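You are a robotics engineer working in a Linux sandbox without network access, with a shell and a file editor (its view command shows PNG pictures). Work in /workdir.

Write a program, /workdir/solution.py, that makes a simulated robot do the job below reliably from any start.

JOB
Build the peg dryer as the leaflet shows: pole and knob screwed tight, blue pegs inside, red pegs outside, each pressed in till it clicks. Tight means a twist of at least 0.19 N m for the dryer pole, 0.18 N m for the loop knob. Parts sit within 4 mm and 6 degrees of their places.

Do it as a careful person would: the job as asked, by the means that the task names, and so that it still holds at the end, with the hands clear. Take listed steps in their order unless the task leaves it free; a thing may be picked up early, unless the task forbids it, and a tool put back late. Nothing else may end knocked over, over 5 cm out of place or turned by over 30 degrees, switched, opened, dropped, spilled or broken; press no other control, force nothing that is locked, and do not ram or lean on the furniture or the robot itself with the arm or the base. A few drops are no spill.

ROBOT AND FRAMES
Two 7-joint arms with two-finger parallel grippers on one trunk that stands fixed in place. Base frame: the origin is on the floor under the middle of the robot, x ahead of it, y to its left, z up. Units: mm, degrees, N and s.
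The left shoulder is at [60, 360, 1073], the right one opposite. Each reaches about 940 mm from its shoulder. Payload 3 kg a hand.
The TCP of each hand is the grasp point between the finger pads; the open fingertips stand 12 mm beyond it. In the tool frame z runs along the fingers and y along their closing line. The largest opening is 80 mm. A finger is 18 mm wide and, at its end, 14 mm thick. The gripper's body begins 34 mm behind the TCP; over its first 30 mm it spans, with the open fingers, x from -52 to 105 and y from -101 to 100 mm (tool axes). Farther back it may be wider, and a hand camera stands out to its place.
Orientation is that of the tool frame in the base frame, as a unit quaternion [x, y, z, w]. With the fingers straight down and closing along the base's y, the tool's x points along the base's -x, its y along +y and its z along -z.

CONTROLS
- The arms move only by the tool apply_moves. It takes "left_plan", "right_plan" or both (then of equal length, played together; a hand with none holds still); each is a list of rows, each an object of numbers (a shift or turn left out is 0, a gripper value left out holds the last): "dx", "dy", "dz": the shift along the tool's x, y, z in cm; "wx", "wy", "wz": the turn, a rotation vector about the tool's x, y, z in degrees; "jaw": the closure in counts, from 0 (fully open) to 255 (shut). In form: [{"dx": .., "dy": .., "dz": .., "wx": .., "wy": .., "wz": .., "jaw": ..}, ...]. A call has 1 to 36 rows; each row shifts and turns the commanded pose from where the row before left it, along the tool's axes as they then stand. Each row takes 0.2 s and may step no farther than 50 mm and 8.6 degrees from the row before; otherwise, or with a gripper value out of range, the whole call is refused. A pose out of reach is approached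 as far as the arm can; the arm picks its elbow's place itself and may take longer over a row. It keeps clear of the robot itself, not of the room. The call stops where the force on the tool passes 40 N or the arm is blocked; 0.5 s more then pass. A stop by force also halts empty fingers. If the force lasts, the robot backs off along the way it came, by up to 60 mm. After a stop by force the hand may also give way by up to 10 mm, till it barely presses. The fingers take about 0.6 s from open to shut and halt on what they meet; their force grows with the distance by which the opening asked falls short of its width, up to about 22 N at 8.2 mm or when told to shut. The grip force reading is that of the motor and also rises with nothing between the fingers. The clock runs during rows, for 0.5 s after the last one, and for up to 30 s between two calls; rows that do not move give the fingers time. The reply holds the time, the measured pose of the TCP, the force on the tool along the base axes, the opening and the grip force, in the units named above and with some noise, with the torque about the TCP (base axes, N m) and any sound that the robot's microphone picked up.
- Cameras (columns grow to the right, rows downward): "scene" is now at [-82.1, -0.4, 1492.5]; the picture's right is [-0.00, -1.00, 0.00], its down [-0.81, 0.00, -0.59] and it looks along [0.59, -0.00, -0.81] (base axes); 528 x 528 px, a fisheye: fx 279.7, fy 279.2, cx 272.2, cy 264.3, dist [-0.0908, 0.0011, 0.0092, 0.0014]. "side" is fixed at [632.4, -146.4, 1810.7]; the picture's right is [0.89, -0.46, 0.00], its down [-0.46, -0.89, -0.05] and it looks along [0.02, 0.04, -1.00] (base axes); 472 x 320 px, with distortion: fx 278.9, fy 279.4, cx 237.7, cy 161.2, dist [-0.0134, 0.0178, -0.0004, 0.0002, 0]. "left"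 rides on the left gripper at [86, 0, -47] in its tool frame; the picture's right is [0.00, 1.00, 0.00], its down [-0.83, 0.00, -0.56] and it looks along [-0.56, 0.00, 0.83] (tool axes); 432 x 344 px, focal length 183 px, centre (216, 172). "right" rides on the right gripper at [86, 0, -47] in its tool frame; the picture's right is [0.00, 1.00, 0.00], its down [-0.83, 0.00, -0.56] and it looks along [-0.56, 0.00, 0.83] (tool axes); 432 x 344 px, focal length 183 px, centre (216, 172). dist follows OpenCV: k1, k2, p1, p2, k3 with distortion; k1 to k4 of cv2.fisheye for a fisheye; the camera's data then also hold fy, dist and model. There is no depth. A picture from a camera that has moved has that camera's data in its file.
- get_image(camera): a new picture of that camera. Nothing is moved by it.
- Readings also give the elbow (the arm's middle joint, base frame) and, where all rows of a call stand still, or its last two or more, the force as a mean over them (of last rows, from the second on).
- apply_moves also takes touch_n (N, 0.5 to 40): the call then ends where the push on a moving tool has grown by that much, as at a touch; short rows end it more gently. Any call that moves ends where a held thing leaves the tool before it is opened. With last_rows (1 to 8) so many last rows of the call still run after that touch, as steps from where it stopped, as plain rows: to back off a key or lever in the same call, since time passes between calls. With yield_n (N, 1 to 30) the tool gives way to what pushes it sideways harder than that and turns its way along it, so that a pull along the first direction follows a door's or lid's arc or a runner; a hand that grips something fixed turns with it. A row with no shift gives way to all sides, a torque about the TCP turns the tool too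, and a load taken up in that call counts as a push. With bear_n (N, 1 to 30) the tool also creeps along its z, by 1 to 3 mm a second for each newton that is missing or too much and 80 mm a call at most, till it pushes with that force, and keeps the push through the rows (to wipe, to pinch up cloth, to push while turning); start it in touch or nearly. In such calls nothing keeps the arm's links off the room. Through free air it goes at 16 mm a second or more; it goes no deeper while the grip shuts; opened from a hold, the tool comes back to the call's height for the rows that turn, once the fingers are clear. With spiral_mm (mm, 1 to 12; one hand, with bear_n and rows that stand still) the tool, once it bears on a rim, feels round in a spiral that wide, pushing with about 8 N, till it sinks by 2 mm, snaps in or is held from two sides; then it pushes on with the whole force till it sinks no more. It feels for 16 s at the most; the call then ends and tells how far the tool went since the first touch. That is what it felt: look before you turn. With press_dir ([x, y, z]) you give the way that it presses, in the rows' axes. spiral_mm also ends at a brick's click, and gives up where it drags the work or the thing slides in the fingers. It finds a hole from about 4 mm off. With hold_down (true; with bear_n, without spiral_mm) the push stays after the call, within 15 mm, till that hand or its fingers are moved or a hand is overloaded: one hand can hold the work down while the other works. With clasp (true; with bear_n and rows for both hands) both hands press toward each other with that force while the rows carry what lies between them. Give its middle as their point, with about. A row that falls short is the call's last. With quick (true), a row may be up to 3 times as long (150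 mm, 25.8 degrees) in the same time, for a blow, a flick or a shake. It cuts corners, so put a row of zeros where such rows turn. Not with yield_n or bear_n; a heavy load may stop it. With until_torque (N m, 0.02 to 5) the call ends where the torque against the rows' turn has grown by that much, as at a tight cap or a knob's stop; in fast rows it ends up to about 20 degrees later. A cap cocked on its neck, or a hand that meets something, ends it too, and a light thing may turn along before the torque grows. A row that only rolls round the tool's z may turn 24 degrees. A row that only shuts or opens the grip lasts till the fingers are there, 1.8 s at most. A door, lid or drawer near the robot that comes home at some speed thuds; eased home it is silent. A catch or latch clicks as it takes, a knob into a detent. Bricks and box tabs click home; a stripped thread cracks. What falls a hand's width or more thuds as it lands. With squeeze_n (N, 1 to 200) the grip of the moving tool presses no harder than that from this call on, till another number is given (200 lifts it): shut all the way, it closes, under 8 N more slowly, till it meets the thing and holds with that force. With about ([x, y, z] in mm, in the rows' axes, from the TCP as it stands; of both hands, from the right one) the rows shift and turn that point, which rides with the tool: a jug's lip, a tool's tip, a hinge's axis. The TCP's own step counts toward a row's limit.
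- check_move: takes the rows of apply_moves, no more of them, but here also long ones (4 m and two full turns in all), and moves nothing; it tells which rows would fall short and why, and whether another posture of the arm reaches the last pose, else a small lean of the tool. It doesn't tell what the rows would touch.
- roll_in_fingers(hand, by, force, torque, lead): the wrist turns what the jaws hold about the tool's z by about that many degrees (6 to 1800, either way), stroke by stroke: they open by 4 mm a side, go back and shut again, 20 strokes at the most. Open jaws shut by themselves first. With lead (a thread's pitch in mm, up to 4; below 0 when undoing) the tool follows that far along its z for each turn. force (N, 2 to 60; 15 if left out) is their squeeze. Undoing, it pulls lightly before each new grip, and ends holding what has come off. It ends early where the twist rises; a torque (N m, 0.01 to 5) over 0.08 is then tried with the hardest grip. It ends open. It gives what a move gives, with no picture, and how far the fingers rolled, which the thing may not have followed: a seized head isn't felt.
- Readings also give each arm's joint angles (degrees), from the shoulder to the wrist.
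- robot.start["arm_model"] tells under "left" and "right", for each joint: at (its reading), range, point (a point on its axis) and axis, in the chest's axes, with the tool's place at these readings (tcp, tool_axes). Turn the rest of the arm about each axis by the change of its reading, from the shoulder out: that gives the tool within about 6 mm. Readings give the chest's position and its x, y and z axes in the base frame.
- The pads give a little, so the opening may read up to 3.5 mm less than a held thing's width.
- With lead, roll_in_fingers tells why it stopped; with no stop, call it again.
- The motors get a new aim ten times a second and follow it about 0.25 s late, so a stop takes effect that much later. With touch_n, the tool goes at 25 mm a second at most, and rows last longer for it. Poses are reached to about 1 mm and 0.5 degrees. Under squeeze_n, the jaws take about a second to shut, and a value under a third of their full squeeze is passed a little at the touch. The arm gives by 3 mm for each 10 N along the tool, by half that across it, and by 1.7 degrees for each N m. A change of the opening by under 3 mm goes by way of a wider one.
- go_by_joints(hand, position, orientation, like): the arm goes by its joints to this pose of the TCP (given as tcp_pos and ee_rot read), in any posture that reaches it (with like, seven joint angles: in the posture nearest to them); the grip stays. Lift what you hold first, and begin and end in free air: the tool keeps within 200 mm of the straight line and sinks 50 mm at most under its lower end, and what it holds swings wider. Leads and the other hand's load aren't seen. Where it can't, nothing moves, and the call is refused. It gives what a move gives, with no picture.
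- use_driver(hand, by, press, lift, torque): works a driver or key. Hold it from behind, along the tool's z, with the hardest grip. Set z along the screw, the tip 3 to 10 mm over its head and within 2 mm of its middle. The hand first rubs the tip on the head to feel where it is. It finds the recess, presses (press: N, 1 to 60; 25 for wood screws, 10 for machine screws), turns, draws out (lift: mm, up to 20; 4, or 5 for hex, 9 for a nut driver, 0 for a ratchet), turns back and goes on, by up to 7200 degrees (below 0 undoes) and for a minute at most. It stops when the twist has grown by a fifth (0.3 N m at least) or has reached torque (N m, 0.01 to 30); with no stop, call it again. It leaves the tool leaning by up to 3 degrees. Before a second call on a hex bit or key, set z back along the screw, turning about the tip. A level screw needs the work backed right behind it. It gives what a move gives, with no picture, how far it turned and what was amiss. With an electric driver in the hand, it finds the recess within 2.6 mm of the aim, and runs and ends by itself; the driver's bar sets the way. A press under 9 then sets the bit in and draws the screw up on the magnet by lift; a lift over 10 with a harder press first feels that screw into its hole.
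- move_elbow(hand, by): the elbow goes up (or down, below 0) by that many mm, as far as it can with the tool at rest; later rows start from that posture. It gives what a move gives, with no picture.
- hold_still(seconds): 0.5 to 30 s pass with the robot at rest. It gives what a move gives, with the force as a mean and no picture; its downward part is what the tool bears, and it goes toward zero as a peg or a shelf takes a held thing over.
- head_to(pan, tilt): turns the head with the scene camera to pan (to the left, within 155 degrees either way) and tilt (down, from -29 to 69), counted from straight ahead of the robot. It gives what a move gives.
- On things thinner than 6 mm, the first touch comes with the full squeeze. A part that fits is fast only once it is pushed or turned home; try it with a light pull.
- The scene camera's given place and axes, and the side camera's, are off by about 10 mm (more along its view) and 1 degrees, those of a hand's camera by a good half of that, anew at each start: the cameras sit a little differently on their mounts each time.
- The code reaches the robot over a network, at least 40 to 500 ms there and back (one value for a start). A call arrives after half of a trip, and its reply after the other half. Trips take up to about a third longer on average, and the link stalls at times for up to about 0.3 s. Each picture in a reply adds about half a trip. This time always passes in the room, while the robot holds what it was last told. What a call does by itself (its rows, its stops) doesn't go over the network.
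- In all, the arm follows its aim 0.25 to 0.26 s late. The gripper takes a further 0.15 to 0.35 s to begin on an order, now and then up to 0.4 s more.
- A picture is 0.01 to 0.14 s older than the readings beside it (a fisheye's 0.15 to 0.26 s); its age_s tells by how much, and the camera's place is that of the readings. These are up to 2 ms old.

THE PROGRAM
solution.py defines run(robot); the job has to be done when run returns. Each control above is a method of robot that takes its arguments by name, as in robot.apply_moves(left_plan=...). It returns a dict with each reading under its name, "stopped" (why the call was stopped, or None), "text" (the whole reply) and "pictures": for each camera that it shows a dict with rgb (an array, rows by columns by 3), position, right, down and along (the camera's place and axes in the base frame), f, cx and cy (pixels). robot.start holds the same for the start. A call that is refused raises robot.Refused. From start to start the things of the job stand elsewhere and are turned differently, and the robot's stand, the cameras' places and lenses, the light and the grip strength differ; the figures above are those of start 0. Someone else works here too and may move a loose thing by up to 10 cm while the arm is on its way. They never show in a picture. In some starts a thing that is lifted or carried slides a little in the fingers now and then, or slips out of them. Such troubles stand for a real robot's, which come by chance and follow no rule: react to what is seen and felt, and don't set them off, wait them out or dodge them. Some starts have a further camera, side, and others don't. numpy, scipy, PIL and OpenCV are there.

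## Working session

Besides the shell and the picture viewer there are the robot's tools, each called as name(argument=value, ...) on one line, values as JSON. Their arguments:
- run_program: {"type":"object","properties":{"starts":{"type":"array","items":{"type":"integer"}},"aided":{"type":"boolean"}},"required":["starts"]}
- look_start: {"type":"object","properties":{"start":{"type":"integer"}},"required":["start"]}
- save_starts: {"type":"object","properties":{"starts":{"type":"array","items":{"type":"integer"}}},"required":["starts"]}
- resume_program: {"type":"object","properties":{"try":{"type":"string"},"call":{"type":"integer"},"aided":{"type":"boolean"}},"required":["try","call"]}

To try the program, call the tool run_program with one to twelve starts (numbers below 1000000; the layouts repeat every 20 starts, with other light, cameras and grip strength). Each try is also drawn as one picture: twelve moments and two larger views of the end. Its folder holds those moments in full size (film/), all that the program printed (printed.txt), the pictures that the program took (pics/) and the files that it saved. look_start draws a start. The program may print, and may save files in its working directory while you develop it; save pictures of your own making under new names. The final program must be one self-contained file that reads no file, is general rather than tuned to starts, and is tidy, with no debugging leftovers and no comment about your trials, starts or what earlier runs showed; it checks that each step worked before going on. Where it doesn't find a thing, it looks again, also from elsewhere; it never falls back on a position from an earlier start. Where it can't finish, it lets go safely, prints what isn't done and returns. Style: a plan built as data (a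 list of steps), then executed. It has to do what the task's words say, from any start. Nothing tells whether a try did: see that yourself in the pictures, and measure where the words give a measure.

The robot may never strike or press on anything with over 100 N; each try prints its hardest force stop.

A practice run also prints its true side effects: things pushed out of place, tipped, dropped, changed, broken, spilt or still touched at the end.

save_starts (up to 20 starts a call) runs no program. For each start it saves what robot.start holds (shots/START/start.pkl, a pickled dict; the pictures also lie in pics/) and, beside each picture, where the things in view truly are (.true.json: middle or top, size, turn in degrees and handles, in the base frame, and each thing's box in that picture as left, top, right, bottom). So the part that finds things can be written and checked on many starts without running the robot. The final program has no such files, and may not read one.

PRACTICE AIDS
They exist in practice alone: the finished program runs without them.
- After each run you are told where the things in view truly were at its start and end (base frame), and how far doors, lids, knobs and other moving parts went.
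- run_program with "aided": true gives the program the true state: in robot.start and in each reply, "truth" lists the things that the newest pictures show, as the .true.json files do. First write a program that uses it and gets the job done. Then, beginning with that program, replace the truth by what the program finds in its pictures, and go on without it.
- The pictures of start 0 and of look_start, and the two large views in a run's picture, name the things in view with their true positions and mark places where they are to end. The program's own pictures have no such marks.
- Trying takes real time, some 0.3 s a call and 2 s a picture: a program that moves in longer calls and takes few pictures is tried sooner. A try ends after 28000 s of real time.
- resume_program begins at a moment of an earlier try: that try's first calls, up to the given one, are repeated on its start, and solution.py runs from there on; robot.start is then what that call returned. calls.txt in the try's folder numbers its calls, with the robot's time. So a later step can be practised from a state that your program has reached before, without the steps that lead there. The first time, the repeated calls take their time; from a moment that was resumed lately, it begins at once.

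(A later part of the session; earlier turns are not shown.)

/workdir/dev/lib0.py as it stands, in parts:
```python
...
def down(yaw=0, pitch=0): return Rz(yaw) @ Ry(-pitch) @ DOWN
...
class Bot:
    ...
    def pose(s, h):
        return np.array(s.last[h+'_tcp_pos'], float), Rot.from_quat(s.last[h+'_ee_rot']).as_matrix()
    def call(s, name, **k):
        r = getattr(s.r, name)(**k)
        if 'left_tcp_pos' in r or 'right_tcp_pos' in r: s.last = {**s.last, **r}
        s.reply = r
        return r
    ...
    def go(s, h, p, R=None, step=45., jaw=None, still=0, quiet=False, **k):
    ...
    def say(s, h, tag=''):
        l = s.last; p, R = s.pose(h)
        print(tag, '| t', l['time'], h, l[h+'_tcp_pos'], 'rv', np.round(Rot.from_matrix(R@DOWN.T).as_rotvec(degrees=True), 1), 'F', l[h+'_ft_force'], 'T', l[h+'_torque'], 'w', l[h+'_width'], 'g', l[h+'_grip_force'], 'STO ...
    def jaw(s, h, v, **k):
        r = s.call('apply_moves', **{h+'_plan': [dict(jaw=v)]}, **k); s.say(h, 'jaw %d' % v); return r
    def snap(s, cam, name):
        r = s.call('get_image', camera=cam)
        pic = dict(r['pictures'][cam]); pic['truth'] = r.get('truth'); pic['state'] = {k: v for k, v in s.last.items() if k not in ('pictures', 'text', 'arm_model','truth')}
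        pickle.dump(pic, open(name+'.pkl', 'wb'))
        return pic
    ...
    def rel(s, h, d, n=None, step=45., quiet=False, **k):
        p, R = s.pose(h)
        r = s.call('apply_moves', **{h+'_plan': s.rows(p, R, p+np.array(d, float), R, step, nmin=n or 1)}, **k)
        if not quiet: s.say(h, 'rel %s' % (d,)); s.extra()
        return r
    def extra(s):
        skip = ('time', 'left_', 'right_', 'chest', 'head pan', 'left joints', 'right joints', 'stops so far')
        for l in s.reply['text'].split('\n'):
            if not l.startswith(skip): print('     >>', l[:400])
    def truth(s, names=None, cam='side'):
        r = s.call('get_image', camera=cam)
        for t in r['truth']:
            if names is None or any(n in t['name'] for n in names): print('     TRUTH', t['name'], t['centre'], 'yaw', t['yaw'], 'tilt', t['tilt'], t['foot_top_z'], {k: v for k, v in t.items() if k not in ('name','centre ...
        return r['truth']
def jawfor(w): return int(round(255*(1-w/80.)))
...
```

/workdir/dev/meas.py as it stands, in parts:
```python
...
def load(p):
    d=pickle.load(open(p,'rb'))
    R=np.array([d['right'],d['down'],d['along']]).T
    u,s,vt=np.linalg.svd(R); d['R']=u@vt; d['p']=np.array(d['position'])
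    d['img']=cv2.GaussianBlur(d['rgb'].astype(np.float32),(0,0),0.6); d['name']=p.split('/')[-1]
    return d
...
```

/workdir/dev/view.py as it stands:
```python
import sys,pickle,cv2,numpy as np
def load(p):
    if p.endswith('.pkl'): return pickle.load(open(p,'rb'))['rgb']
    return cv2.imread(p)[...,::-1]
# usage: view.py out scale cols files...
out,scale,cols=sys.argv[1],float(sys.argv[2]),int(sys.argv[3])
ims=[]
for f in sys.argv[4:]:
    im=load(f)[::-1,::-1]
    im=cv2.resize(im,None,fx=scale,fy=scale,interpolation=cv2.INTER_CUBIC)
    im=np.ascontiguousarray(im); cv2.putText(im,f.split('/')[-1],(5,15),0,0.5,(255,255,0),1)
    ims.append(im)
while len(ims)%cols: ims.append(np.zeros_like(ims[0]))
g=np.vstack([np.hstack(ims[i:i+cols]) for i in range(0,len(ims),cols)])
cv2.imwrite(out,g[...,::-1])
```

resume_program(try="runs/010_start6", call=148, aided=true)

```text
start 6: the program ran to its end; ended at 287 s after 103 calls; force stops 0; side effects: none; picture: runs/011_start6/film.png
truly, at the start (base frame, mm): weighted foot middle [760.0, -20.0, 767.0], turned -90.0 degrees; drip dish middle [820.0, -245.0, 758.0], turned -90.0 degrees; square hub middle [630.0, 145.0, 760.0], turned -90.0 degrees; lock disc middle [630.0, 240.0, 753.0], turned -90.0 degrees; dryer arm middle [717.0, 260.0, 766.0], turned -90.0 degrees; dryer arm middle [769.0, 260.0, 766.0], turned -90.0 degrees; dryer arm middle [821.0, 260.0, 766.0], turned -90.0 degrees; dryer arm middle [873.0, 260.0, 766.0], turned -90.0 degrees; dryer pole middle [830.0, -395.0, 855.0], turned -90.0 degrees; loop knob middle [630.0, 330.0, 770.0], turned -90.0 degrees; fork peg middle [622.0, -352.0, 790.0], turned -90.0 degrees; fork peg middle [667.0, -352.0, 790.0], turned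 -90.0 degrees; fork peg middle [622.0, -262.0, 790.0], turned -90.0 degrees; fork peg middle [667.0, -217.0, 790.0], turned -90.0 degrees; fork peg middle [622.0, -307.0, 790.0], turned -90.0 degrees; fork peg middle [667.0, -307.0, 790.0], turned -90.0 degrees
truly, at the end (base frame, mm): weighted foot middle [667.0, -30.0, 767.0], turned -91.0 degrees; drip dish middle [667.0, -30.0, 772.0], turned -92.0 degrees; square hub middle [630.0, 145.0, 760.0], turned -90.0 degrees; lock disc middle [630.0, 240.0, 753.0], turned -90.0 degrees; dryer arm middle [717.0, 260.0, 766.0], turned -90.0 degrees; dryer arm middle [769.0, 260.0, 766.0], turned -90.0 degrees; dryer arm middle [821.0, 260.0, 766.0], turned -90.0 degrees; dryer arm middle [873.0, 260.0, 766.0], turned -90.0 degrees; dryer pole middle [667.0, -30.0, 870.0], turned 130.0 degrees; loop knob middle [630.0, 330.0, 770.0], turned -90.0 degrees; fork peg middle [623.0, -353.0, 790.0], turned -90.0 degrees; fork peg middle [668.0, -353.0, 790.0], turned -90.0 degrees; fork peg middle [623.0, -308.0, 790.0], turned -90.0 degrees; fork peg middle [668.0, -308.0, 790.0], turned -90.0 degrees; fork peg middle [668.0, -263.0, 790.0], turned -90.0 degrees; dryer board middle [740.0, -20.0, 744.0], turned -90.0 degrees
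 [ 27.8 -71.1  36.2] F [2.0, -2.4, -0.3] T [-0.06, -0.02, 0.15] w 35.1 g 24.4 
     mean torque [-0.017 -0.017  0.11 ] [1.91, -2.01, -0.09]
turn | t 254.1 right [664.4, -30.8, 908.6] rv [ 26.1 -71.7  33.9] F [0.2, -3.6, 1.4] T [0.03, 0.07, 0.29] w 35.1 g 23.6 
     mean torque [0.007 0.023 0.243] [-0.32, -2.8, 2.11]
     TRUTH weighted foot [666.0, -30.0, 767.0] yaw -91.0 tilt 0 [749.0, 785.0] {}
     TRUTH dryer pole [666.0, -30.0, 870.0] yaw 132.0 tilt 0 [771.0, 968.0] {}
turn | t 258.5 right [664.5, -30.7, 908.6] rv [ 25.  -72.1  32.6] F [-2.2, -2.2, 3.7] T [0.04, 0.02, 0.3] w 35.1 g 23.4 
     mean torque [-0.007 -0.003  0.243] [-1.1, -1.83, 2.85]
turn | t 262.8 right [664.6, -30.9, 908.6] rv [ 24.9 -71.8  32.4] F [-1.5, 1.0, 1.0] T [-0.01, -0.08, 0.18] w 35.1 g 23.8 
     mean torque [-0.063 -0.08   0.12 ] [-2.5, 1.84, -0.04]
     TRUTH weighted foot [666.0, -30.0, 767.0] yaw -91.0 tilt 0 [749.0, 785.0] {}
     TRUTH dryer pole [666.0, -30.0, 870.0] yaw 131.0 tilt 0 [771.0, 968.0] {}
turn | t 267.4 right [665.0, -31.0, 908.7] rv [ 24.9 -71.7  32.2] F [-5.0, 2.3, 1.4] T [-0.03, -0.08, 0.02] w 35.2 g 23.5 
     mean torque [-0.04 -0.04 -0.01] [-4.53, 2.72, 0.24]
turn | t 271.6 right [666.0, -31.4, 909.0] rv [ 24.8 -71.6  31.5] F [-3.8, 3.4, -0.3] T [-0.18, -0.14, 0.03] w 35.2 g 24.2 
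     mean torque [-0.16  -0.157  0.02 ] [-3.24, 3.01, 0.45]
     TRUTH weighted foot [667.0, -30.0, 767.0] yaw -91.0 tilt 0 [749.0, 786.0] {}
     TRUTH dryer pole [667.0, -30.0, 870.0] yaw 131.0 tilt 0 [771.0, 969.0] {}
turn | t 276.0 right [666.5, -32.5, 909.2] rv [ 24.9 -71.5  31.4] F [-4.4, 3.8, 1.4] T [-0.05, -0.02, 0.03] w 35.2 g 24.3 
     mean torque [-0.07  -0.07   0.037] [-3.87, 3.8, 0.84]
turn | t 280.2 right [667.5, -33.4, 910.0] rv [ 25.  -71.3  31. ] F [-4.4, 3.8, 1.1] T [0.03, -0.08, 0.06] w 35.2 g 23.8 
     mean torque [-0.003 -0.037  0.01 ] [-3.41, 4.09, 0.64]
     TRUTH weighted foot [668.0, -31.0, 768.0] yaw -91.0 tilt 1 [748.0, 788.0] {}
     TRUTH dryer pole [669.0, -32.0, 871.0] yaw 130.0 tilt 1 [772.0, 970.0] {}
jaw 0 | t 286.1 right [667.0, -32.8, 908.8] rv [ 24.5 -71.6  31.1] F [-0.2, -0.2, 0.9] T [-0.03, -0.02, 0.0] w 80.1 g 0.1 
rel [-53.7985888  -40.70794036  18.67017501] | t 287.1 right [615.5, -77.8, 927.4] rv [ 25.  -71.3  30.6] F [1.1, 0.3, -0.7] T [-0.01, -0.03, 0.04] w 80.1 g 0.0 
     TRUTH weighted foot [667.0, -30.0, 767.0] yaw -91.0 tilt 0 [749.0, 785.0] {}
     TRUTH dryer pole [667.0, -30.0, 870.0] yaw 130.0 tilt 0 [771.0, 968.0] {}
```

```bash
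cd /workdir; cut -c1-330 runs/011_start6/printed.txt | head -90; python3 dev/view.py pics/a.png 1.2 2 runs/011_start6/{side_shaft,at_shaft,side_flange,at_flange}.pkl
```

```text
go [665.5 -30.  990. ] | t 178.8 right [665.6, -29.5, 990.9] rv [ 0.4 -0.2 60.2] F [0.3, 0.1, 0.2] T [-0.01, -0.02, -0.03] w 24.7 g 0.0 
go [665.5 -30.  936. ] | t 179.8 right [665.5, -30.3, 936.3] rv [-0.1  0.  60. ] F [-0.4, 0.0, 0.1] T [0.04, -0.03, 0.0] w 24.7 g 0.0 
     TRUTH weighted foot [666.0, -30.0, 767.0] yaw -90.0 tilt 0 [749.0, 785.0] {}
     TRUTH dryer pole [666.0, -30.0, 870.0] yaw 141.0 tilt 0 [771.0, 968.0] {}
roll | t 187.6 right [664.3, -29.9, 935.7] rv [-0.3  0.  -0.2] F [0.3, 0.0, 0.4] T [0.02, 0.0, 0.0] w 19.8 g 0.2 
     >> fingers rolled: 60.0
     >> strokes: 1
     TRUTH weighted foot [666.0, -30.0, 767.0] yaw -90.0 tilt 0 [749.0, 785.0] {}
     TRUTH dryer pole [666.0, -30.0, 870.0] yaw 141.0 tilt 0 [771.0, 968.0] {}
jaw 0 | t 189.4 right [664.3, -29.9, 935.7] rv [-0.3  0.  -0.2] F [-1.3, 0.6, -0.5] T [0.03, 0.0, 0.02] w 79.9 g 0.1 
rel [0, 0, 80] | t 190.5 right [663.3, -30.6, 1015.0] rv [-0.3  0.  -0.2] F [-0.8, 0.5, -0.1] T [0.01, 0.06, 0.01] w 79.9 g 0.2 
go [604.  -91.5 933.3] | t 194.7 right [604.2, -90.8, 934.1] rv [ 29.4 -70.8  38. ] F [-0.6, 0.1, -0.3] T [-0.03, 0.01, -0.02] w 79.9 g 0.0 
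go [624.5 -71.  895.5] | t 195.9 right [624.2, -70.5, 896.2] rv [ 29.7 -71.3  38.2] F [0.3, 0.0, -0.6] T [0.02, -0.04, 0.0] w 79.9 g 0.0 
go [665.5 -30.  880. ] | t 197.3 right [665.8, -30.8, 879.3] rv [ 29.3 -70.5  38.5] F [0.4, -0.1, -0.3] T [0.0, -0.02, 0.0] w 79.9 g 0.0 
jaw 255 | t 199.2 right [665.3, -30.3, 879.2] rv [ 29.3 -70.5  38.4] F [-1.8, 1.0, 0.9] T [0.05, 0.03, 0.03] w 21.1 g 24.4 
     mean torque [0.033 0.047 0.   ] [-1.9, 1.78, 0.46]
turn | t 203.4 right [665.2, -30.7, 879.1] rv [ 27.6 -71.   36.2] F [-2.7, 1.1, -0.1] T [0.01, 0.07, 0.17] w 21.1 g 24.1 
     mean torque [0.037 0.057 0.133] [-2.6, 1.02, 0.19]
turn | t 207.6 right [665.4, -30.6, 879.1] rv [ 25.4 -71.6  33.4] F [-2.0, 0.2, -0.8] T [-0.02, -0.02, 0.28] w 21.1 g 24.0 
     mean torque [-0.023 -0.013  0.12 ] [-3.05, 0.2, 0.05]
     TRUTH weighted foot [666.0, -30.0, 767.0] yaw -90.0 tilt 0 [749.0, 785.0] {}
     TRUTH dryer pole [666.0, -30.0, 870.0] yaw 138.0 tilt 0 [771.0, 968.0] {}
turn | t 212.0 right [665.5, -30.6, 879.1] rv [ 25.  -71.8  32.8] F [-3.0, 0.3, -0.4] T [0.03, -0.03, 0.0] w 21.1 g 24.5 
     mean torque [ 0.01   0.007 -0.003] [-3.27, 0.04, 0.52]
turn | t 216.2 right [665.6, -30.6, 879.1] rv [ 25.  -71.8  32.8] F [-4.2, -0.1, -0.3] T [0.07, -0.01, -0.01] w 21.1 g 23.8 
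     >> right hand out of reach, approached as far as the arm can: row 1 (row 1: joint 5 at its end (1 is at the shoulder); short by 0.0 mm and 3.0 degrees)
     mean torque [0.02  0.007 0.017] [-3.46, 0.39, 0.11]
     TRUTH weighted foot [666.0, -30.0, 767.0] yaw -90.0 tilt 0 [749.0, 785.0] {}
     TRUTH dryer pole [666.0, -30.0, 870.0] yaw 138.0 tilt 0 [771.0, 968.0] {}
turn | t 220.6 right [665.7, -30.6, 879.1] rv [ 25.  -71.8  32.8] F [-3.5, -0.7, -0.2] T [0.02, 0.05, 0.0] w 21.1 g 23.8 
     >> right hand out of reach, approached as far as the arm can: row 1 (row 1: joint 5 at its end (1 is at the shoulder); short by 0.0 mm and 3.0 degrees)
     mean torque [ 0.017  0.033 -0.027] [-3.02, 0.42, 0.17]
turn | t 224.8 right [665.9, -30.4, 879.2] rv [ 25.  -71.8  32.8] F [-2.3, 0.4, 0.0] T [0.02, 0.02, 0.0] w 21.1 g 24.1 
     >> right hand out of reach, approached as far as the arm can: row 1 (row 1: joint 5 at its end (1 is at the shoulder); short by 0.0 mm and 3.0 degrees)
     mean torque [ 0.017  0.01  -0.01 ] [-2.61, 0.07, -0.24]
     TRUTH weighted foot [666.0, -30.0, 767.0] yaw -90.0 tilt 0 [749.0, 785.0] {}
     TRUTH dryer pole [666.0, -30.0, 870.0] yaw 138.0 tilt 0 [771.0, 968.0] {}
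turn | t 229.3 right [666.0, -30.4, 879.2] rv [ 25.  -71.7  32.8] F [-2.2, -0.3, -0.8] T [0.03, -0.01, -0.01] w 21.1 g 23.8 
     >> right hand out of reach, approached as far as the arm can: row 1 (row 1: joint 5 at its end (1 is at the shoulder); short by 0.0 mm and 3.0 degrees)
     mean torque [0.023 0.003 0.003] [-2.39, 0.38, 0.08]
turn | t 233.5 right [666.1, -30.4, 879.2] rv [ 25.  -71.8  32.8] F [-2.1, 0.4, 0.4] T [0.05, 0.03, -0.04] w 21.1 g 24.3 
     >> right hand out of reach, approached as far as the arm can: row 1 (row 1: joint 5 at its end (1 is at the shoulder); short by 0.0 mm and 3.0 degrees)
     mean torque [ 0.003 -0.017 -0.037] [-1.45, -0.41, 0.33]
     TRUTH weighted foot [666.0, -30.0, 767.0] yaw -90.0 tilt 0 [749.0, 785.0] {}
     TRUTH dryer pole [667.0, -30.0, 870.0] yaw 138.0 tilt 0 [771.0, 968.0] {}
jaw 0 | t 238.7 right [666.2, -30.4, 879.4] rv [ 25.  -71.9  32.8] F [0.0, -0.6, 0.0] T [-0.02, 0.01, -0.01] w 79.7 g 0.0 
rel [-52.90120126 -42.02826248  18.30541065] | t 239.9 right [612.6, -72.9, 899.1] rv [ 25.  -71.9  32.8] F [0.1, 0.3, 0.1] T [-0.02, 0.03, 0.01] w 79.7 g 0.1 
     TRUTH weighted foot [666.0, -30.0, 767.0] yaw -90.0 tilt 0 [749.0, 785.0] {}
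     TRUTH dryer pole [666.0, -30.0, 870.0] yaw 138.0 tilt 0 [771.0, 968.0] {}
go [604.  -91.5 962.3] | t 241.3 right [605.3, -91.4, 961.8] rv [ 29.1 -70.8  38.2] F [0.5, -0.2, -0.6] T [0.02, 0.0, 0.02] w 79.7 g 0.2 
go [624.5 -71.  924.5] | t 242.6 right [624.5, -70.3, 925.3] rv [ 29.1 -70.9  38. ] F [0.3, -0.6, -0.4] T [-0.02, 0.02, 0.0] w 79.7 g 0.1 
go [665.5 -30.  909. ] | t 243.8 right [664.1, -30.1, 908.0] rv [ 29.5 -70.7  38.4] F [-0.6, -0.1, -0.3] T [0.02, -0.01, -0.03] w 79.7 g 0.0 
jaw 255 | t 245.4 right [665.2, -31.0, 908.5] rv [ 29.4 -70.7  38.2] F [2.5, -1.9, 0.3] T [0.07, 0.08, -0.04] w 35.1 g 23.8 
     mean torque [0.08 0.07 0.  ] [2.74, -1.83, 0.14]
turn | t 249.7 right [664.6, -31.0, 908.6] rv [ 27.8 -71.1  36.2] F [2.0, -2.4, -0.3] T [-0.06, -0.02, 0.15] w 35.1 g 24.4 
     mean torque [-0.017 -0.017  0.11 ] [1.91, -2.01, -0.09]
turn | t 254.1 right [664.4, -30.8, 908.6] rv [ 26.1 -71.7  33.9] F [0.2, -3.6, 1.4] T [0.03, 0.07, 0.29] w 35.1 g 23.6 
     mean torque [0.007 0.023 0.243] [-0.32, -2.8, 2.11]
     TRUTH weighted foot [666.0, -30.0, 767.0] yaw -91.0 tilt 0 [749.0, 785.0] {}
     TRUTH dryer pole [666.0, -30.0, 870.0] yaw 132.0 tilt 0 [771.0, 968.0] {}
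turn | t 258.5 right [664.5, -30.7, 908.6] rv [ 25.  -72.1  32.6] F [-2.2, -2.2, 3.7] T [0.04, 0.02, 0.3] w 35.1 g 23.4 
     mean torque [-0.007 -0.003  0.243] [-1.1, -1.83, 2.85]
turn | t 262.8 right [664.6, -30.9, 908.6] rv [ 24.9 -71.8  32.4] F [-1.5, 1.0, 1.0] T [-0.01, -0.08, 0.18] w 35.1 g 23.8 
     mean torque [-0.063 -0.08   0.12 ] [-2.5, 1.84, -0.04]
     TRUTH weighted foot [666.0, -30.0, 767.0] yaw -91.0 tilt 0 [749.0, 785.0] {}
     TRUTH dryer pole [666.0, -30.0, 870.0] yaw 131.0 tilt 0 [771.0, 968.0] {}
turn | t 267.4 right [665.0, -31.0, 908.7] rv [ 24.9 -71.7  32.2] F [-5.0, 2.3, 1.4] T [-0.03, -0.08, 0.02] w 35.2 g 23.5 
     mean torque [-0.04 -0.04 -0.01] [-4.53, 2.72, 0.24]
turn | t 271.6 right [666.0, -31.4, 909.0] rv [ 24.8 -71.6  31.5] F [-3.8, 3.4, -0.3] T [-0.18, -0.14, 0.03] w 35.2 g 24.2 
     mean torque [-0.16  -0.157  0.02 ] [-3.24, 3.01, 0.45]
     TRUTH weighted foot [667.0, -30.0, 767.0] yaw -91.0 tilt 0 [749.0, 786.0] {}
     TRUTH dryer pole [667.0, -30.0, 870.0] yaw 131.0 tilt 0 [771.0, 969.0] {}
turn | t 276.0 right [666.5, -32.5, 909.2] rv [ 24.9 -71.5  31.4] F [-4.4, 3.8, 1.4] T [-0.05, -0.02, 0.03] w 35.2 g 24.3 
     mean torque [-0.07  -0.07   0.037] [-3.87, 3.8, 0.84]
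turn | t 280.2 right [667.5, -33.4, 910.0] rv [ 25.  -71.3  31. ] F [-4.4, 3.8, 1.1] T [0.03, -0.08, 0.06] w 35.2 g 23.8 
     mean torque [-0.003 -0.037  0.01 ] [-3.41, 4.09, 0.64]
     TRUTH weighted foot [668.0, -31.0, 768.0] yaw -91.0 tilt 1 [748.0, 788.0] {}
     TRUTH dryer pole [669.0, -32.0, 871.0] yaw 130.0 tilt 1 [772.0, 970.0] {}
jaw 0 | t 286.1 right [667.0, -32.8, 908.8] rv [ 24.5 -71.6  31.1] F [-0.2, -0.2, 0.9] T [-0.03, -0.02, 0.0] w 80.1 g 0.1 
rel [-53.7985888  -40.70794036  18.67017501] | t 287.1 right [615.5, -77.8, 927.4] rv [ 25.  -71.3  30.6] F [1.1, 0.3, -0.7] T [-0.01, -0.03, 0.04] w 80.1 g 0.0 
     TRUTH weighted foot [667.0, -30.0, 767.0] yaw -91.0 tilt 0 [749.0, 785.0] {}
     TRUTH dryer pole [667.0, -30.0, 870.0] yaw 130.0 tilt 0 [771.0, 968.0] {}
```

View /workdir/pics/a.png

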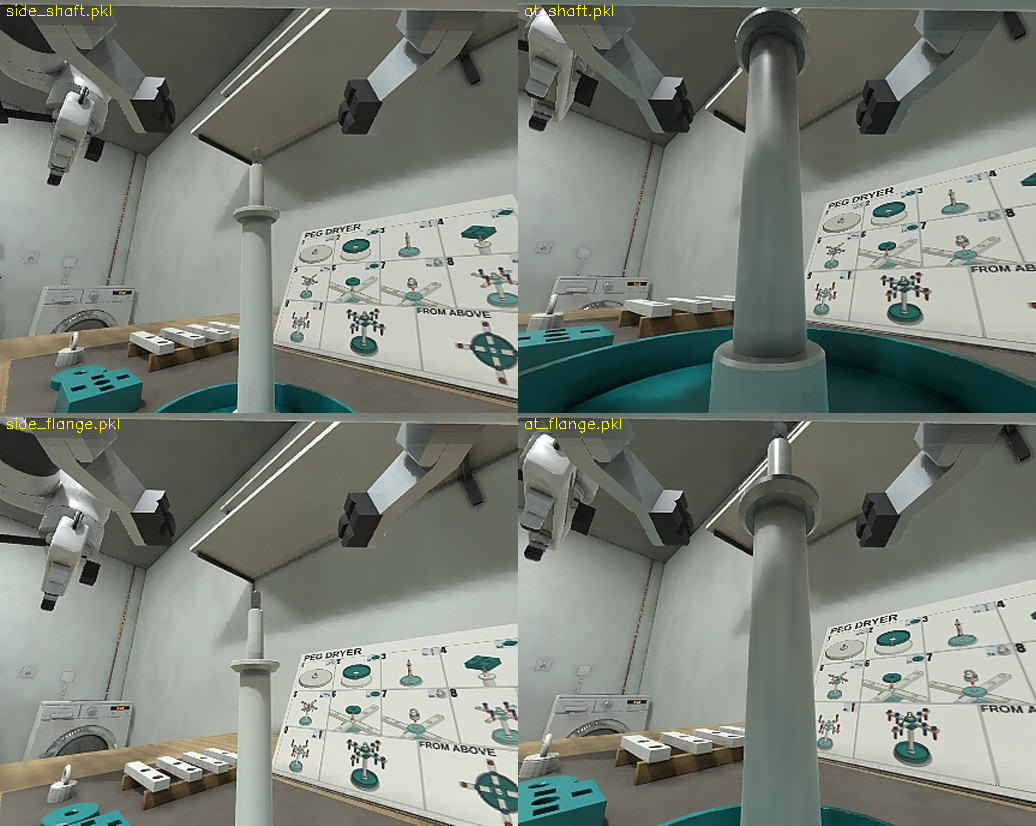

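```bash
cd /workdir; python3 - <<'E'
import pickle
s=pickle.load(open('shots/6/start.pkl','rb'))
import json
print(json.dumps(s['arm_model'],default=str)[:3000])
E
cat > dev/e9.py <<'E'
def tq(b,h,n=5):
    T=[]
    for i in range(n):
        r=b.call('hold_still',seconds=0.5); T.append(r[h+'_torque'])
    print('     mean torque',np.round(np.mean(T,0),3), r.get(h+'_mean force'))
def run(robot):
    b = Bot(robot); h = 'right'
    c=np.array([665.5,-30,909.])
    R=down(110,60)
    b.go(h,[665,-60,1030],down(110),jaw=jawfor(60))
    b.go(h,c-R[:,2]*70+[0,-30,10],R,step=30)
    b.snap(h,'side_flange'); print(b.last['right_joint angles'])
    b.go(h,c+[8,-45,0],R); b.go(h,c,R,step=20); b.snap(h,'at_flange')
    b.jaw(h,255); print(b.last['right_joint angles'])
    for i in range(1,13):
        p,Q=b.pose(h)
        w=Q.T@np.array([0,0,-2.])
        b.call('apply_moves',right_plan=[dict(wx=w[0],wy=w[1],wz=w[2])]); b.say(h,'turn'); b.extra(); tq(b,h,2)
        if i%2==0: b.truth(['pole','foot'])
    print(b.last['right_joint angles'])
    b.jaw(h,jawfor(60)); p,Q=b.pose(h); b.rel(h,[0,-60,10]); b.truth(['pole','foot'])
    b.go(h,[560,-330,1030],down(60))
    h='left'
    b.go(h,[630.2,146,850],down(0)); b.snap(h,'hubA')
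    b.go(h,[630.2,146,790],down(0)); b.snap(h,'hubB')
    b.go(h,[630.2,146,773.5],down(0)); b.snap(h,'hubC')
    b.jaw(h,255); b.snap(h,'hubD')
    b.rel(h,[0,0,60]); b.snap(h,'hubE')
    b.go(h,[640,80,1020],down(0)); b.snap(h,'hubF')
    b.go(h,[680,-30,1020],down(0)); b.snap(h,'hubG')
    b.go(h,[666,-29.5,1002],down(0)); b.snap(h,'hubH'); b.truth(['pole','hub'])
E
cat dev/lib0.py dev/e9.py > solution.py
```

```text
{"left": {"at": [17.47, -2.52, 5.47, 116.9, 0.26, 65.61, 22.82], "range": [[-164.0, 164.0], [-99.0, 99.0], [-164.0, 164.0], [6.0, 174.0], [-164.0, 164.0], [-33.0, 179.0], [-209.0, 119.0]], "point": [[60.0, 360.0, 0.0], [60.0, 360.0, 0.0], [46.7, 364.2, 315.7], [122.6, 332.0, 319.3], [476.2, 182.8, 235.9], [476.2, 182.8, 235.9], [557.4, 148.7, 128.9]], "axis": [[0.0, 0.0, -1.0], [0.3002, 0.9539, 0.0], [0.042, -0.0132, -0.999], [0.3896, 0.921, 0.0042], [-0.8395, 0.3532, 0.4129], [0.3879, 0.9217, 0.0], [0.0, 0.0, 1.0]], "slides": [false, false, false, false, false, false, false], "tcp": [557.4, 148.7, 28.9], "tool_axes": [[-1.0, 0.0, 0.0], [0.0, 1.0, 0.0], [0.0, 0.0, -1.0]]}, "right": {"at": [3.14, -14.54, 4.87, 133.08, 1.39, 61.42, 7.19], "range": [[-164.0, 164.0], [-99.0, 99.0], [-164.0, 164.0], [6.0, 174.0], [-164.0, 164.0], [-33.0, 179.0], [-209.0, 119.0]], "point": [[60.0, -360.0, 0.0], [60.0, -360.0, 0.0], [-19.2, -364.3, 305.9], [59.9, -353.0, 326.5], [433.3, -303.9, 215.2], [433.3, -303.9, 215.2], [520.6, -292.9, 108.2]], "axis": [[0.0, 0.0, 1.0], [-0.0548, 0.9985, 0.0], [-0.2506, -0.0138, 0.968], [-0.1366, 0.9904, -0.0213], [0.8712, 0.1099, -0.4785], [-0.1252, 0.9921, 0.0], [-0.0001, 0.0, -1.0]], "slides": [false, false, false, false, false, false, false], "tcp": [520.6, -292.9, 8.2], "tool_axes": [[-1.0, 0.0, 0.0001], [0.0, 1.0, 0.0], [-0.0001, 0.0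, -1.0]]}}
```

resume_program(try="runs/010_start6", call=148, aided=true)

```text
start 6: the program ran to its end; ended at 244 s after 70 calls; force stops 0; side effects: dryer hub is still touched; picture: runs/012_start6/film.png
truly, at the start (base frame, mm): weighted foot middle [760.0, -20.0, 767.0], turned -90.0 degrees; drip dish middle [820.0, -245.0, 758.0], turned -90.0 degrees; square hub middle [630.0, 145.0, 760.0], turned -90.0 degrees; lock disc middle [630.0, 240.0, 753.0], turned -90.0 degrees; dryer arm middle [717.0, 260.0, 766.0], turned -90.0 degrees; dryer arm middle [769.0, 260.0, 766.0], turned -90.0 degrees; dryer arm middle [821.0, 260.0, 766.0], turned -90.0 degrees; dryer arm middle [873.0, 260.0, 766.0], turned -90.0 degrees; dryer pole middle [830.0, -395.0, 855.0], turned -90.0 degrees; loop knob middle [630.0, 330.0, 770.0], turned -90.0 degrees; fork peg middle [622.0, -352.0, 790.0], turned -90.0 degrees; fork peg middle [667.0, -352.0, 790.0], turned -90.0 degrees; fork peg middle [622.0, -262.0, 790.0], turned -90.0 degrees; fork peg middle [667.0, -217.0, 790.0], turned -90.0 degrees; fork peg middle [622.0, -307.0, 790.0], turned -90.0 degrees; fork peg middle [667.0, -307.0, 790.0], turned -90.0 degrees
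truly, at the end (base frame, mm): weighted foot middle [665.0, -30.0, 767.0], turned -93.0 degrees; drip dish middle [664.0, -30.0, 772.0], turned -93.0 degrees; square hub middle [666.0, -30.0, 989.0], turned -90.0 degrees; lock disc middle [630.0, 240.0, 753.0], turned -90.0 degrees; dryer arm middle [717.0, 260.0, 766.0], turned -90.0 degrees; dryer arm middle [769.0, 260.0, 766.0], turned -90.0 degrees; dryer arm middle [821.0, 260.0, 766.0], turned -90.0 degrees; dryer arm middle [873.0, 260.0, 766.0], turned -90.0 degrees; dryer pole middle [665.0, -30.0, 870.0], turned 122.0 degrees; loop knob middle [630.0, 330.0, 770.0], turned -90.0 degrees; fork peg middle [622.0, -352.0, 790.0], turned -90.0 degrees; fork peg middle [667.0, -352.0, 790.0], turned -90.0 degrees; fork peg middle [622.0, -262.0, 790.0], turned -90.0 degrees; fork peg middle [667.0, -217.0, 790.0], turned -90.0 degrees; fork peg middle [622.0, -307.0, 790.0], turned -90.0 degrees; fork peg middle [667.0, -307.0, 790.0], turned -90.0 degrees
.0 tilt 0 [749.0, 771.0] {}
turn | t 220.0 right [664.8, -29.7, 908.4] rv [ 46.1 -47.   79.9] F [0.1, -1.5, -0.5] T [0.05, 0.0, 0.42] w 35.0 g 23.6 
     mean torque [-0.01  -0.02   0.425] [0.66, -0.62, 0.21]
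turn | t 223.9 right [664.8, -29.6, 908.4] rv [ 45.2 -47.6  78.3] F [-3.7, 0.1, 1.0] T [0.06, -0.06, 0.5] w 35.0 g 23.7 
     mean torque [-0.005 -0.025  0.39 ] [-2.78, -0.03, 0.22]
     TRUTH weighted foot [665.0, -30.0, 767.0] yaw -93.0 tilt 0 [749.0, 785.0] {}
     TRUTH dryer pole [665.0, -30.0, 870.0] yaw 122.0 tilt 0 [771.0, 968.0] {}
     TRUTH pole block [830.0, -395.0, 760.0] yaw -90.0 tilt 0 [749.0, 771.0] {}
[-9.9, 38.5, 34.5, 105.9, 66.5, 39.0, -125.8]
jaw 64 | t 228.3 right [664.9, -29.3, 908.5] rv [ 44.7 -47.7  77.6] F [-0.3, 0.2, 0.6] T [0.01, 0.0, -0.01] w 59.8 g 0.0 
rel [0, -60, 10] | t 229.3 right [664.9, -89.8, 919.4] rv [ 44.8 -47.9  77.6] F [-0.3, -0.6, 0.2] T [0.0, -0.02, 0.0] w 59.8 g 0.1 
     TRUTH weighted foot [665.0, -30.0, 767.0] yaw -93.0 tilt 0 [749.0, 785.0] {}
     TRUTH dryer pole [665.0, -30.0, 870.0] yaw 122.0 tilt 0 [771.0, 968.0] {}
     TRUTH pole block [830.0, -395.0, 760.0] yaw -90.0 tilt 0 [749.0, 771.0] {}
go [ 560 -330 1030] | t 231.9 right [560.4, -330.3, 1030.1] rv [-0.2 -0.2 60.1] F [0.0, 0.1, 0.0] T [0.0, 0.0, 0.02] w 59.8 g 0.0 
go [630.2 146.  850. ] | t 234.0 left [629.8, 146.2, 851.1] rv [0.1 0.1 0. ] F [-0.2, -1.1, 1.1] T [-0.02, -0.06, 0.01] w 80.0 g 0.0 
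go [630.2 146.  790. ] | t 235.2 left [630.6, 146.3, 789.7] rv [0. 0. 0.] F [0.6, -0.8, 0.9] T [0.01, -0.02, 0.0] w 80.0 g 0.1 
go [630.2 146.  773.5] | t 236.3 left [630.0, 146.2, 772.8] rv [0. 0. 0.] F [-0.1, -0.6, 1.0] T [0.0, -0.01, -0.04] w 80.0 g 0.0 
jaw 255 | t 238.2 left [629.8, 146.2, 772.9] rv [0. 0. 0.] F [-0.2, -0.3, 0.1] T [0.0, -0.02, 0.01] w 55.8 g 23.8 
rel [0, 0, 60] | t 239.4 left [630.0, 146.4, 833.0] rv [0. 0. 0.] F [0.1, -0.2, -0.8] T [-0.02, -0.01, -0.01] w 55.8 g 23.7 
go [ 640   80 1020] | t 241.2 left [638.5, 80.1, 1020.4] rv [0.1 0.1 0. ] F [0.6, -0.6, -1.4] T [-0.05, 0.02, -0.02] w 55.8 g 23.7 
go [ 680  -30 1020] | t 242.7 left [681.2, -29.1, 1021.4] rv [-0.3 -0.3  0.1] F [-0.8, 0.8, -0.3] T [-0.02, 0.01, 0.03] w 55.8 g 24.3 
go [ 666.   -29.5 1002. ] | t 243.7 left [665.6, -29.2, 1002.3] rv [0.2 0.2 0.1] F [0.0, -0.1, -0.8] T [-0.03, 0.01, 0.03] w 55.8 g 24.4 
     TRUTH square hub [666.0, -30.0, 989.0] yaw -90.0 tilt 1 [978.0, 1001.0] {}
     TRUTH dryer pole [665.0, -30.0, 870.0] yaw 122.0 tilt 0 [771.0, 968.0] {}
```

```bash
cd /workdir; cut -c1-200 runs/012_start6/printed.txt | head -62; python3 dev/view.py pics/a.png 1.1 4 runs/012_start6/{side_flange,at_flange,hubA,hubB,hubC,hubD,hubE,hubF,hubG,hubH}.pkl; tail -2 runs/012_start6/calls.txt
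```

```text
go [ 665  -60 1030] | t 180.1 right [665.0, -59.9, 1029.5] rv [ 0.0e+00 -1.0e-01  1.1e+02] F [0.3, 0.2, 0.2] T [-0.02, -0.02, -0.03] w 59.7 g 0.0 
go [ 686.2 -117.   954. ] | t 182.5 right [685.6, -117.1, 954.1] rv [ 56.8 -40.1  98.2] F [-0.2, -0.3, -0.6] T [0.06, -0.01, 0.0] w 59.7 g 0.0 
[-14.7, 41.5, 28.4, 90.4, 43.0, 71.8, -121.7]
go [673.5 -75.  909. ] | t 183.7 right [674.0, -75.4, 909.0] rv [ 56.9 -40.   98.3] F [0.4, -0.2, 0.7] T [-0.05, 0.0, 0.05] w 59.7 g 0.1 
go [665.5 -30.  909. ] | t 185.0 right [664.6, -29.4, 907.9] rv [ 57.1 -39.8  98.6] F [0.3, -1.4, 0.9] T [-0.03, 0.02, 0.03] w 59.7 g 0.1 
jaw 255 | t 186.9 right [665.4, -28.9, 908.7] rv [ 56.7 -39.4  98.6] F [2.2, 1.3, -0.2] T [-0.05, 0.03, 0.0] w 35.1 g 23.8 
[-7.8, 46.2, 30.5, 91.1, 44.2, 62.0, -121.4]
turn | t 187.7 right [665.4, -29.1, 908.7] rv [ 56.2 -40.   97.4] F [1.9, 1.0, 1.0] T [-0.03, -0.01, 0.16] w 35.1 g 23.8 
     mean torque [-0.005  0.005  0.18 ] [1.89, 0.37, -0.15]
turn | t 190.8 right [665.3, -29.1, 908.7] rv [ 55.1 -40.7  95.6] F [2.9, 1.0, -0.7] T [0.02, -0.03, 0.23] w 35.1 g 24.2 
     mean torque [0.035 0.015 0.165] [2.36, 0.62, 0.2]
     TRUTH weighted foot [666.0, -30.0, 767.0] yaw -90.0 tilt 0 [749.0, 785.0] {}
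     TRUTH dryer pole [665.0, -30.0, 870.0] yaw 137.0 tilt 0 [771.0, 968.0] {}
     TRUTH pole block [830.0, -395.0, 760.0] yaw -90.0 tilt 0 [749.0, 771.0] {}
turn | t 194.1 right [665.3, -29.2, 908.7] rv [ 54.2 -41.4  93.8] F [3.2, 0.3, 0.7] T [0.01, 0.03, 0.28] w 35.1 g 23.8 
     mean torque [ 0.04  -0.005  0.245] [2.33, 0.82, -0.14]
turn | t 197.4 right [665.2, -29.3, 908.7] rv [ 53.2 -42.4  92.1] F [3.5, 0.9, -0.1] T [0.01, 0.0, 0.3] w 35.1 g 24.3 
     mean torque [0.015 0.    0.27 ] [2.3, 0.11, -0.07]
     TRUTH weighted foot [665.0, -30.0, 767.0] yaw -91.0 tilt 0 [749.0, 785.0] {}
     TRUTH dryer pole [665.0, -30.0, 870.0] yaw 133.0 tilt 0 [771.0, 968.0] {}
     TRUTH pole block [830.0, -395.0, 760.0] yaw -90.0 tilt 0 [749.0, 771.0] {}
turn | t 200.7 right [665.2, -29.4, 908.7] rv [ 52.2 -42.9  90.4] F [2.9, 0.7, 0.3] T [0.07, -0.03, 0.28] w 35.1 g 23.9 
     mean torque [-0.01 -0.03  0.26] [2.02, 0.33, -0.2]
turn | t 203.8 right [665.2, -29.4, 908.6] rv [ 51.2 -43.7  88.7] F [1.3, 0.4, 0.2] T [0.06, -0.04, 0.32] w 35.1 g 23.6 
     mean torque [0.03  0.005 0.3  ] [1.34, 0.44, 0.36]
     TRUTH weighted foot [665.0, -30.0, 767.0] yaw -91.0 tilt 0 [749.0, 785.0] {}
     TRUTH dryer pole [665.0, -31.0, 870.0] yaw 130.0 tilt 0 [771.0, 968.0] {}
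     TRUTH pole block [830.0, -395.0, 760.0] yaw -90.0 tilt 0 [749.0, 771.0] {}
turn | t 207.1 right [665.1, -29.4, 908.6] rv [ 50.1 -44.4  86.8] F [2.0, 0.3, -0.2] T [-0.03, 0.05, 0.38] w 35.1 g 24.1 
     mean torque [0.   0.03 0.31] [2.32, 0.37, 0.41]
turn | t 210.2 right [665.2, -29.4, 908.6] rv [ 49.3 -45.   85.2] F [0.0, -0.4, 0.9] T [-0.04, 0.01, 0.31] w 35.1 g 23.9 
     mean torque [-0.015  0.02   0.31 ] [-1.57, 0.1, 0.13]
     TRUTH weighted foot [665.0, -31.0, 767.0] yaw -91.0 tilt 0 [749.0, 785.0] {}
     TRUTH dryer pole [665.0, -31.0, 870.0] yaw 126.0 tilt 0 [771.0, 968.0] {}
     TRUTH pole block [830.0, -395.0, 760.0] yaw -90.0 tilt 0 [749.0, 771.0] {}
turn | t 213.5 right [664.9, -29.4, 908.4] rv [ 48.1 -45.8  83.2] F [1.5, 0.5, 0.4] T [0.0, 0.03, 0.29] w 35.1 g 23.8 
     mean torque [ 0.005 -0.055  0.33 ] [1.57, 0.0, 0.1]
turn | t 216.6 right [665.0, -29.2, 908.4] rv [ 47.3 -46.2  82. ] F [-0.8, 0.1, 0.7] T [0.06, 0.02, 0.48] w 35.0 g 23.7 
     mean torque [0.02  0.015 0.375] [-1.11, 0.11, 0.39]
     TRUTH weighted foot [665.0, -31.0, 767.0] yaw -91.0 tilt 0 [749.0, 785.0] {}
     TRUTH dryer pole [665.0, -31.0, 870.0] yaw 124.0 tilt 0 [771.0, 968.0] {}
     TRUTH pole block [830.0, -395.0, 760.0] yaw -90.0 tilt 0 [749.0, 771.0] {}
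turn | t 220.0 right [664.8, -29.7, 908.4] rv [ 46.1 -47.   79.9] F [0.1, -1.5, -0.5] T [0.05, 0.0, 0.42] w 35.0 g 23.6 
     mean torque [-0.01  -0.02   0.425] [0.66, -0.62, 0.21]
turn | t 223.9 right [664.8, -29.6, 908.4] rv [ 45.2 -47.6  78.3] F [-3.7, 0.1, 1.0] T [0.06, -0.06, 0.5] w 35.0 g 23.7 
     mean torque [-0.005 -0.025  0.39 ] [-2.78, -0.03, 0.22]
     TRUTH weighted foot [665.0, -30.0, 767.0] yaw -93.0 tilt 0 [749.0, 785.0] {}
     TRUTH dryer pole [665.0, -30.0, 870.0] yaw 122.0 tilt 0 [771.0, 968.0] {}
     TRUTH pole block [830.0, -395.0, 760.0] yaw -90.0 tilt 0 [749.0, 771.0] {}
[-9.9, 38.5, 34.5, 105.9, 66.5, 39.0, -125.8]
jaw 64 | t 228.3 right [664.9, -29.3, 908.5] rv [ 44.7 -47.7  77.6] F [-0.3, 0.2, 0.6] T [0.01, 0.0, -0.01] w 59.8 g 0.0 
rel [0, -60, 10] | t 229.3 right [664.9, -89.8, 919.4] rv [ 44.8 -47.9  77.6] F [-0.3, -0.6, 0.2] T [0.0, -0.02, 0.0] w 59.8 g 0.1 
     TRUTH weighted foot [665.0, -30.0, 767.0] yaw -93.0 tilt 0 [749.0, 785.0] {}
     TRUTH dryer pole [665.0, -30.0, 870.0] yaw 122.0 tilt 0 [771.0, 968.0] {}
     TRUTH pole block [830.0, -395.0, 760.0] yaw -90.0 tilt 0 [749.0, 771.0] {}
go [ 560 -330 1030] | t 231.9 right [560.4, -330.3, 1030.1] rv [-0.2 -0.2 60.1] F [0.0, 0.1, 0.0] T [0.0, 0.0, 0.02] w 59.8 g 0.0 
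go [630.2 146.  850. ] | t 234.0 left [629.8, 146.2, 851.1] rv [0.1 0.1 0. ] F [-0.2, -1.1, 1.1] T [-0.02, -0.06, 0.01] w 80.0 g 0.0 
go [630.2 146.  790. ] | t 235.2 left [630.6, 146.3, 789.7] rv [0. 0. 0.] F [0.6, -0.8, 0.9] T [0.01, -0.02, 0.0] w 80.0 g 0.1 
go [630.2 146.  773.5] | t 236.3 left [630.0, 146.2, 772.8] rv [0. 0. 0.] F [-0.1, -0.6, 1.0] T [0.0, -0.01, -0.04] w 80.0 g 0.0 
jaw 255 | t 238.2 left [629.8, 146.2, 772.9] rv [0. 0. 0.] F [-0.2, -0.3, 0.1] T [0.0, -0.02, 0.01] w 55.8 g 23.8 
rel [0, 0, 60] | t 239.4 left [630.0, 146.4, 833.0] rv [0. 0. 0.] F [0.1, -0.2, -0.8] T [-0.02, -0.01, -0.01] w 55.8 g 23.7 
go [ 640   80 1020] | t 241.2 left [638.5, 80.1, 1020.4] rv [0.1 0.1 0. ] F [0.6, -0.6, -1.4] T [-0.05, 0.02, -0.02] w 55.8 g 23.7 
217 243.8 s get_image
218 244.0 s get_image
```

View /workdir/pics/a.png

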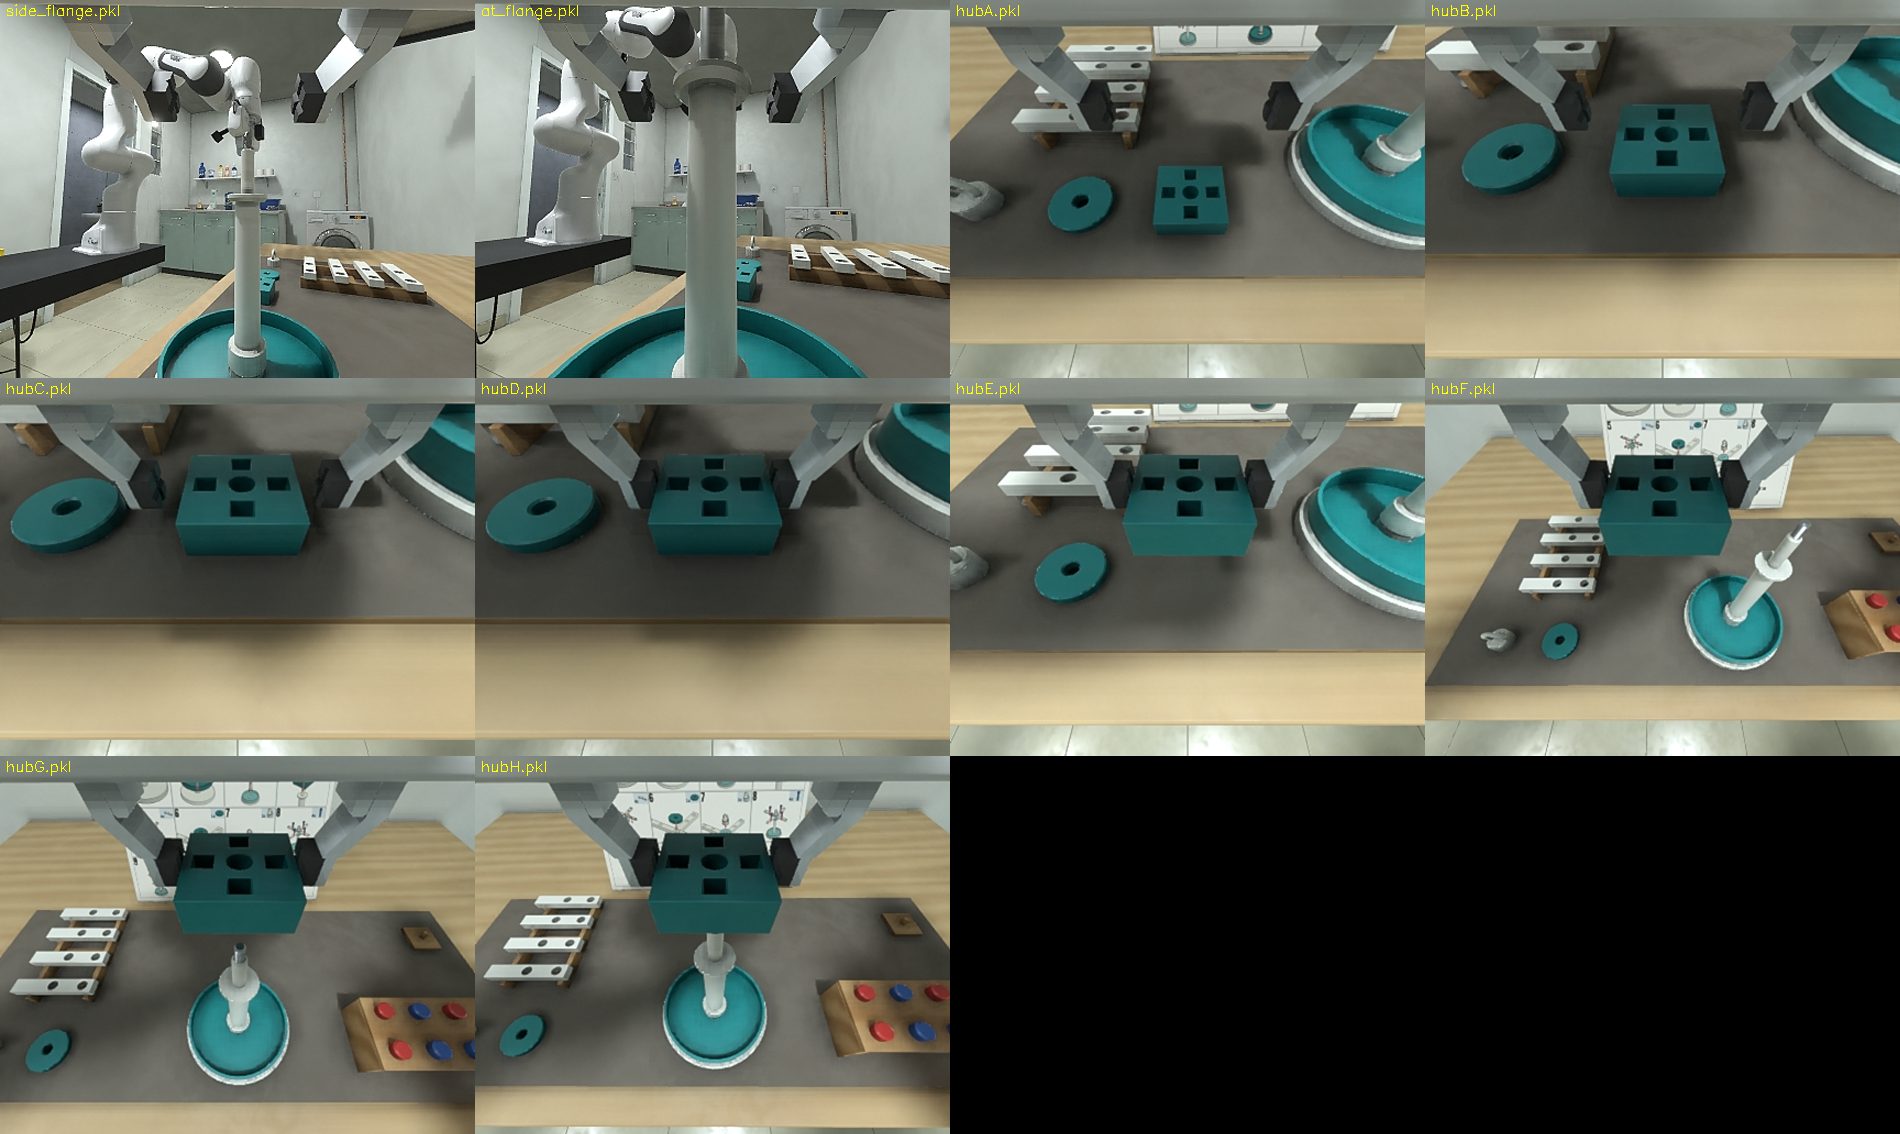

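```bash
cd /workdir; cat > dev/e10.py <<'E'
def lower(b,h,z,touch=4):
    p,R=b.pose(h); d=z-p[2]
    r=b.rel(h,[0,0,d],n=int(abs(d)/4)+1,touch_n=touch)
    return b.pose(h)[0][2]
def spiral(b,h,bear=6,mm=3):
    r=b.call('apply_moves',**{h+'_plan':[dict(dx=0.)]*4},bear_n=bear,spiral_mm=mm); b.say(h,'spiral'); b.extra()
def run(robot):
    b = Bot(robot); h = 'left'
    C=np.array([665.0,-29.5])
    b.go(h,[*C,996],down(0)); b.go(h,[*C,990],down(0))
    z=lower(b,h,930)
    b.truth(['pole','hub','foot']); b.snap(h,'hubI')
    if z>940:
        spiral(b,h); z=lower(b,h,930); b.truth(['pole','hub','foot'])
    b.jaw(h,0); b.snap(h,'hubJ'); b.rel(h,[0,0,50]); b.truth(['pole','hub','foot']); b.snap(h,'hubK')
    for i,(x,a) in enumerate(((717,180),(769,90))):
        # arm points to -y; grip 55 from the pole axis, i.e. 18 before the arm's middle
        g=np.array([x+0.2,261+18,778.])
        b.go(h,[x-40,g[1],1010],down(-90),jaw=jawfor(38))
        b.go(h,g+[0,0,60],down(-90)); b.snap(h,'arm%dA'%i)
        b.go(h,g+[0,0,15],down(-90)); b.snap(h,'arm%dB'%i); b.go(h,g,down(-90)); b.snap(h,'arm%dC'%i)
        b.jaw(h,255); b.snap(h,'arm%dD'%i); b.rel(h,[0,0,60]); b.snap(h,'arm%dE'%i)
        b.go(h,[x-40,g[1],1020],down(-90))
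        u=np.array([np.cos(np.radians(a)),np.sin(np.radians(a))]); a2=a-360 if a>80 else a
        a2=a2 if a2>-240 else 80
        if a==90: a=0;a2=0;u=np.array([1.,0])
        b.go(h,[*(C+u*55),1020],down(a2)); b.snap(h,'arm%dF'%i)
        b.go(h,[*(C+u*55),975],down(a2)); b.snap(h,'arm%dG'%i)
        b.go(h,[*(C+u*55),965],down(a2)); b.snap(h,'arm%dH'%i); b.truth(['hub','arm'])
        z=lower(b,h,938)
        if z>950:
            spiral(b,h); z=lower(b,h,938)
        b.truth(['hub','arm']); b.snap(h,'arm%dI'%i)
        b.jaw(h,jawfor(38)); b.snap(h,'arm%dJ'%i); b.rel(h,[0,0,70]); b.truth(['hub','arm']); b.snap(h,'arm%dK'%i)
E
cat dev/lib0.py dev/e10.py > solution.py
```

```text
(no output)
```

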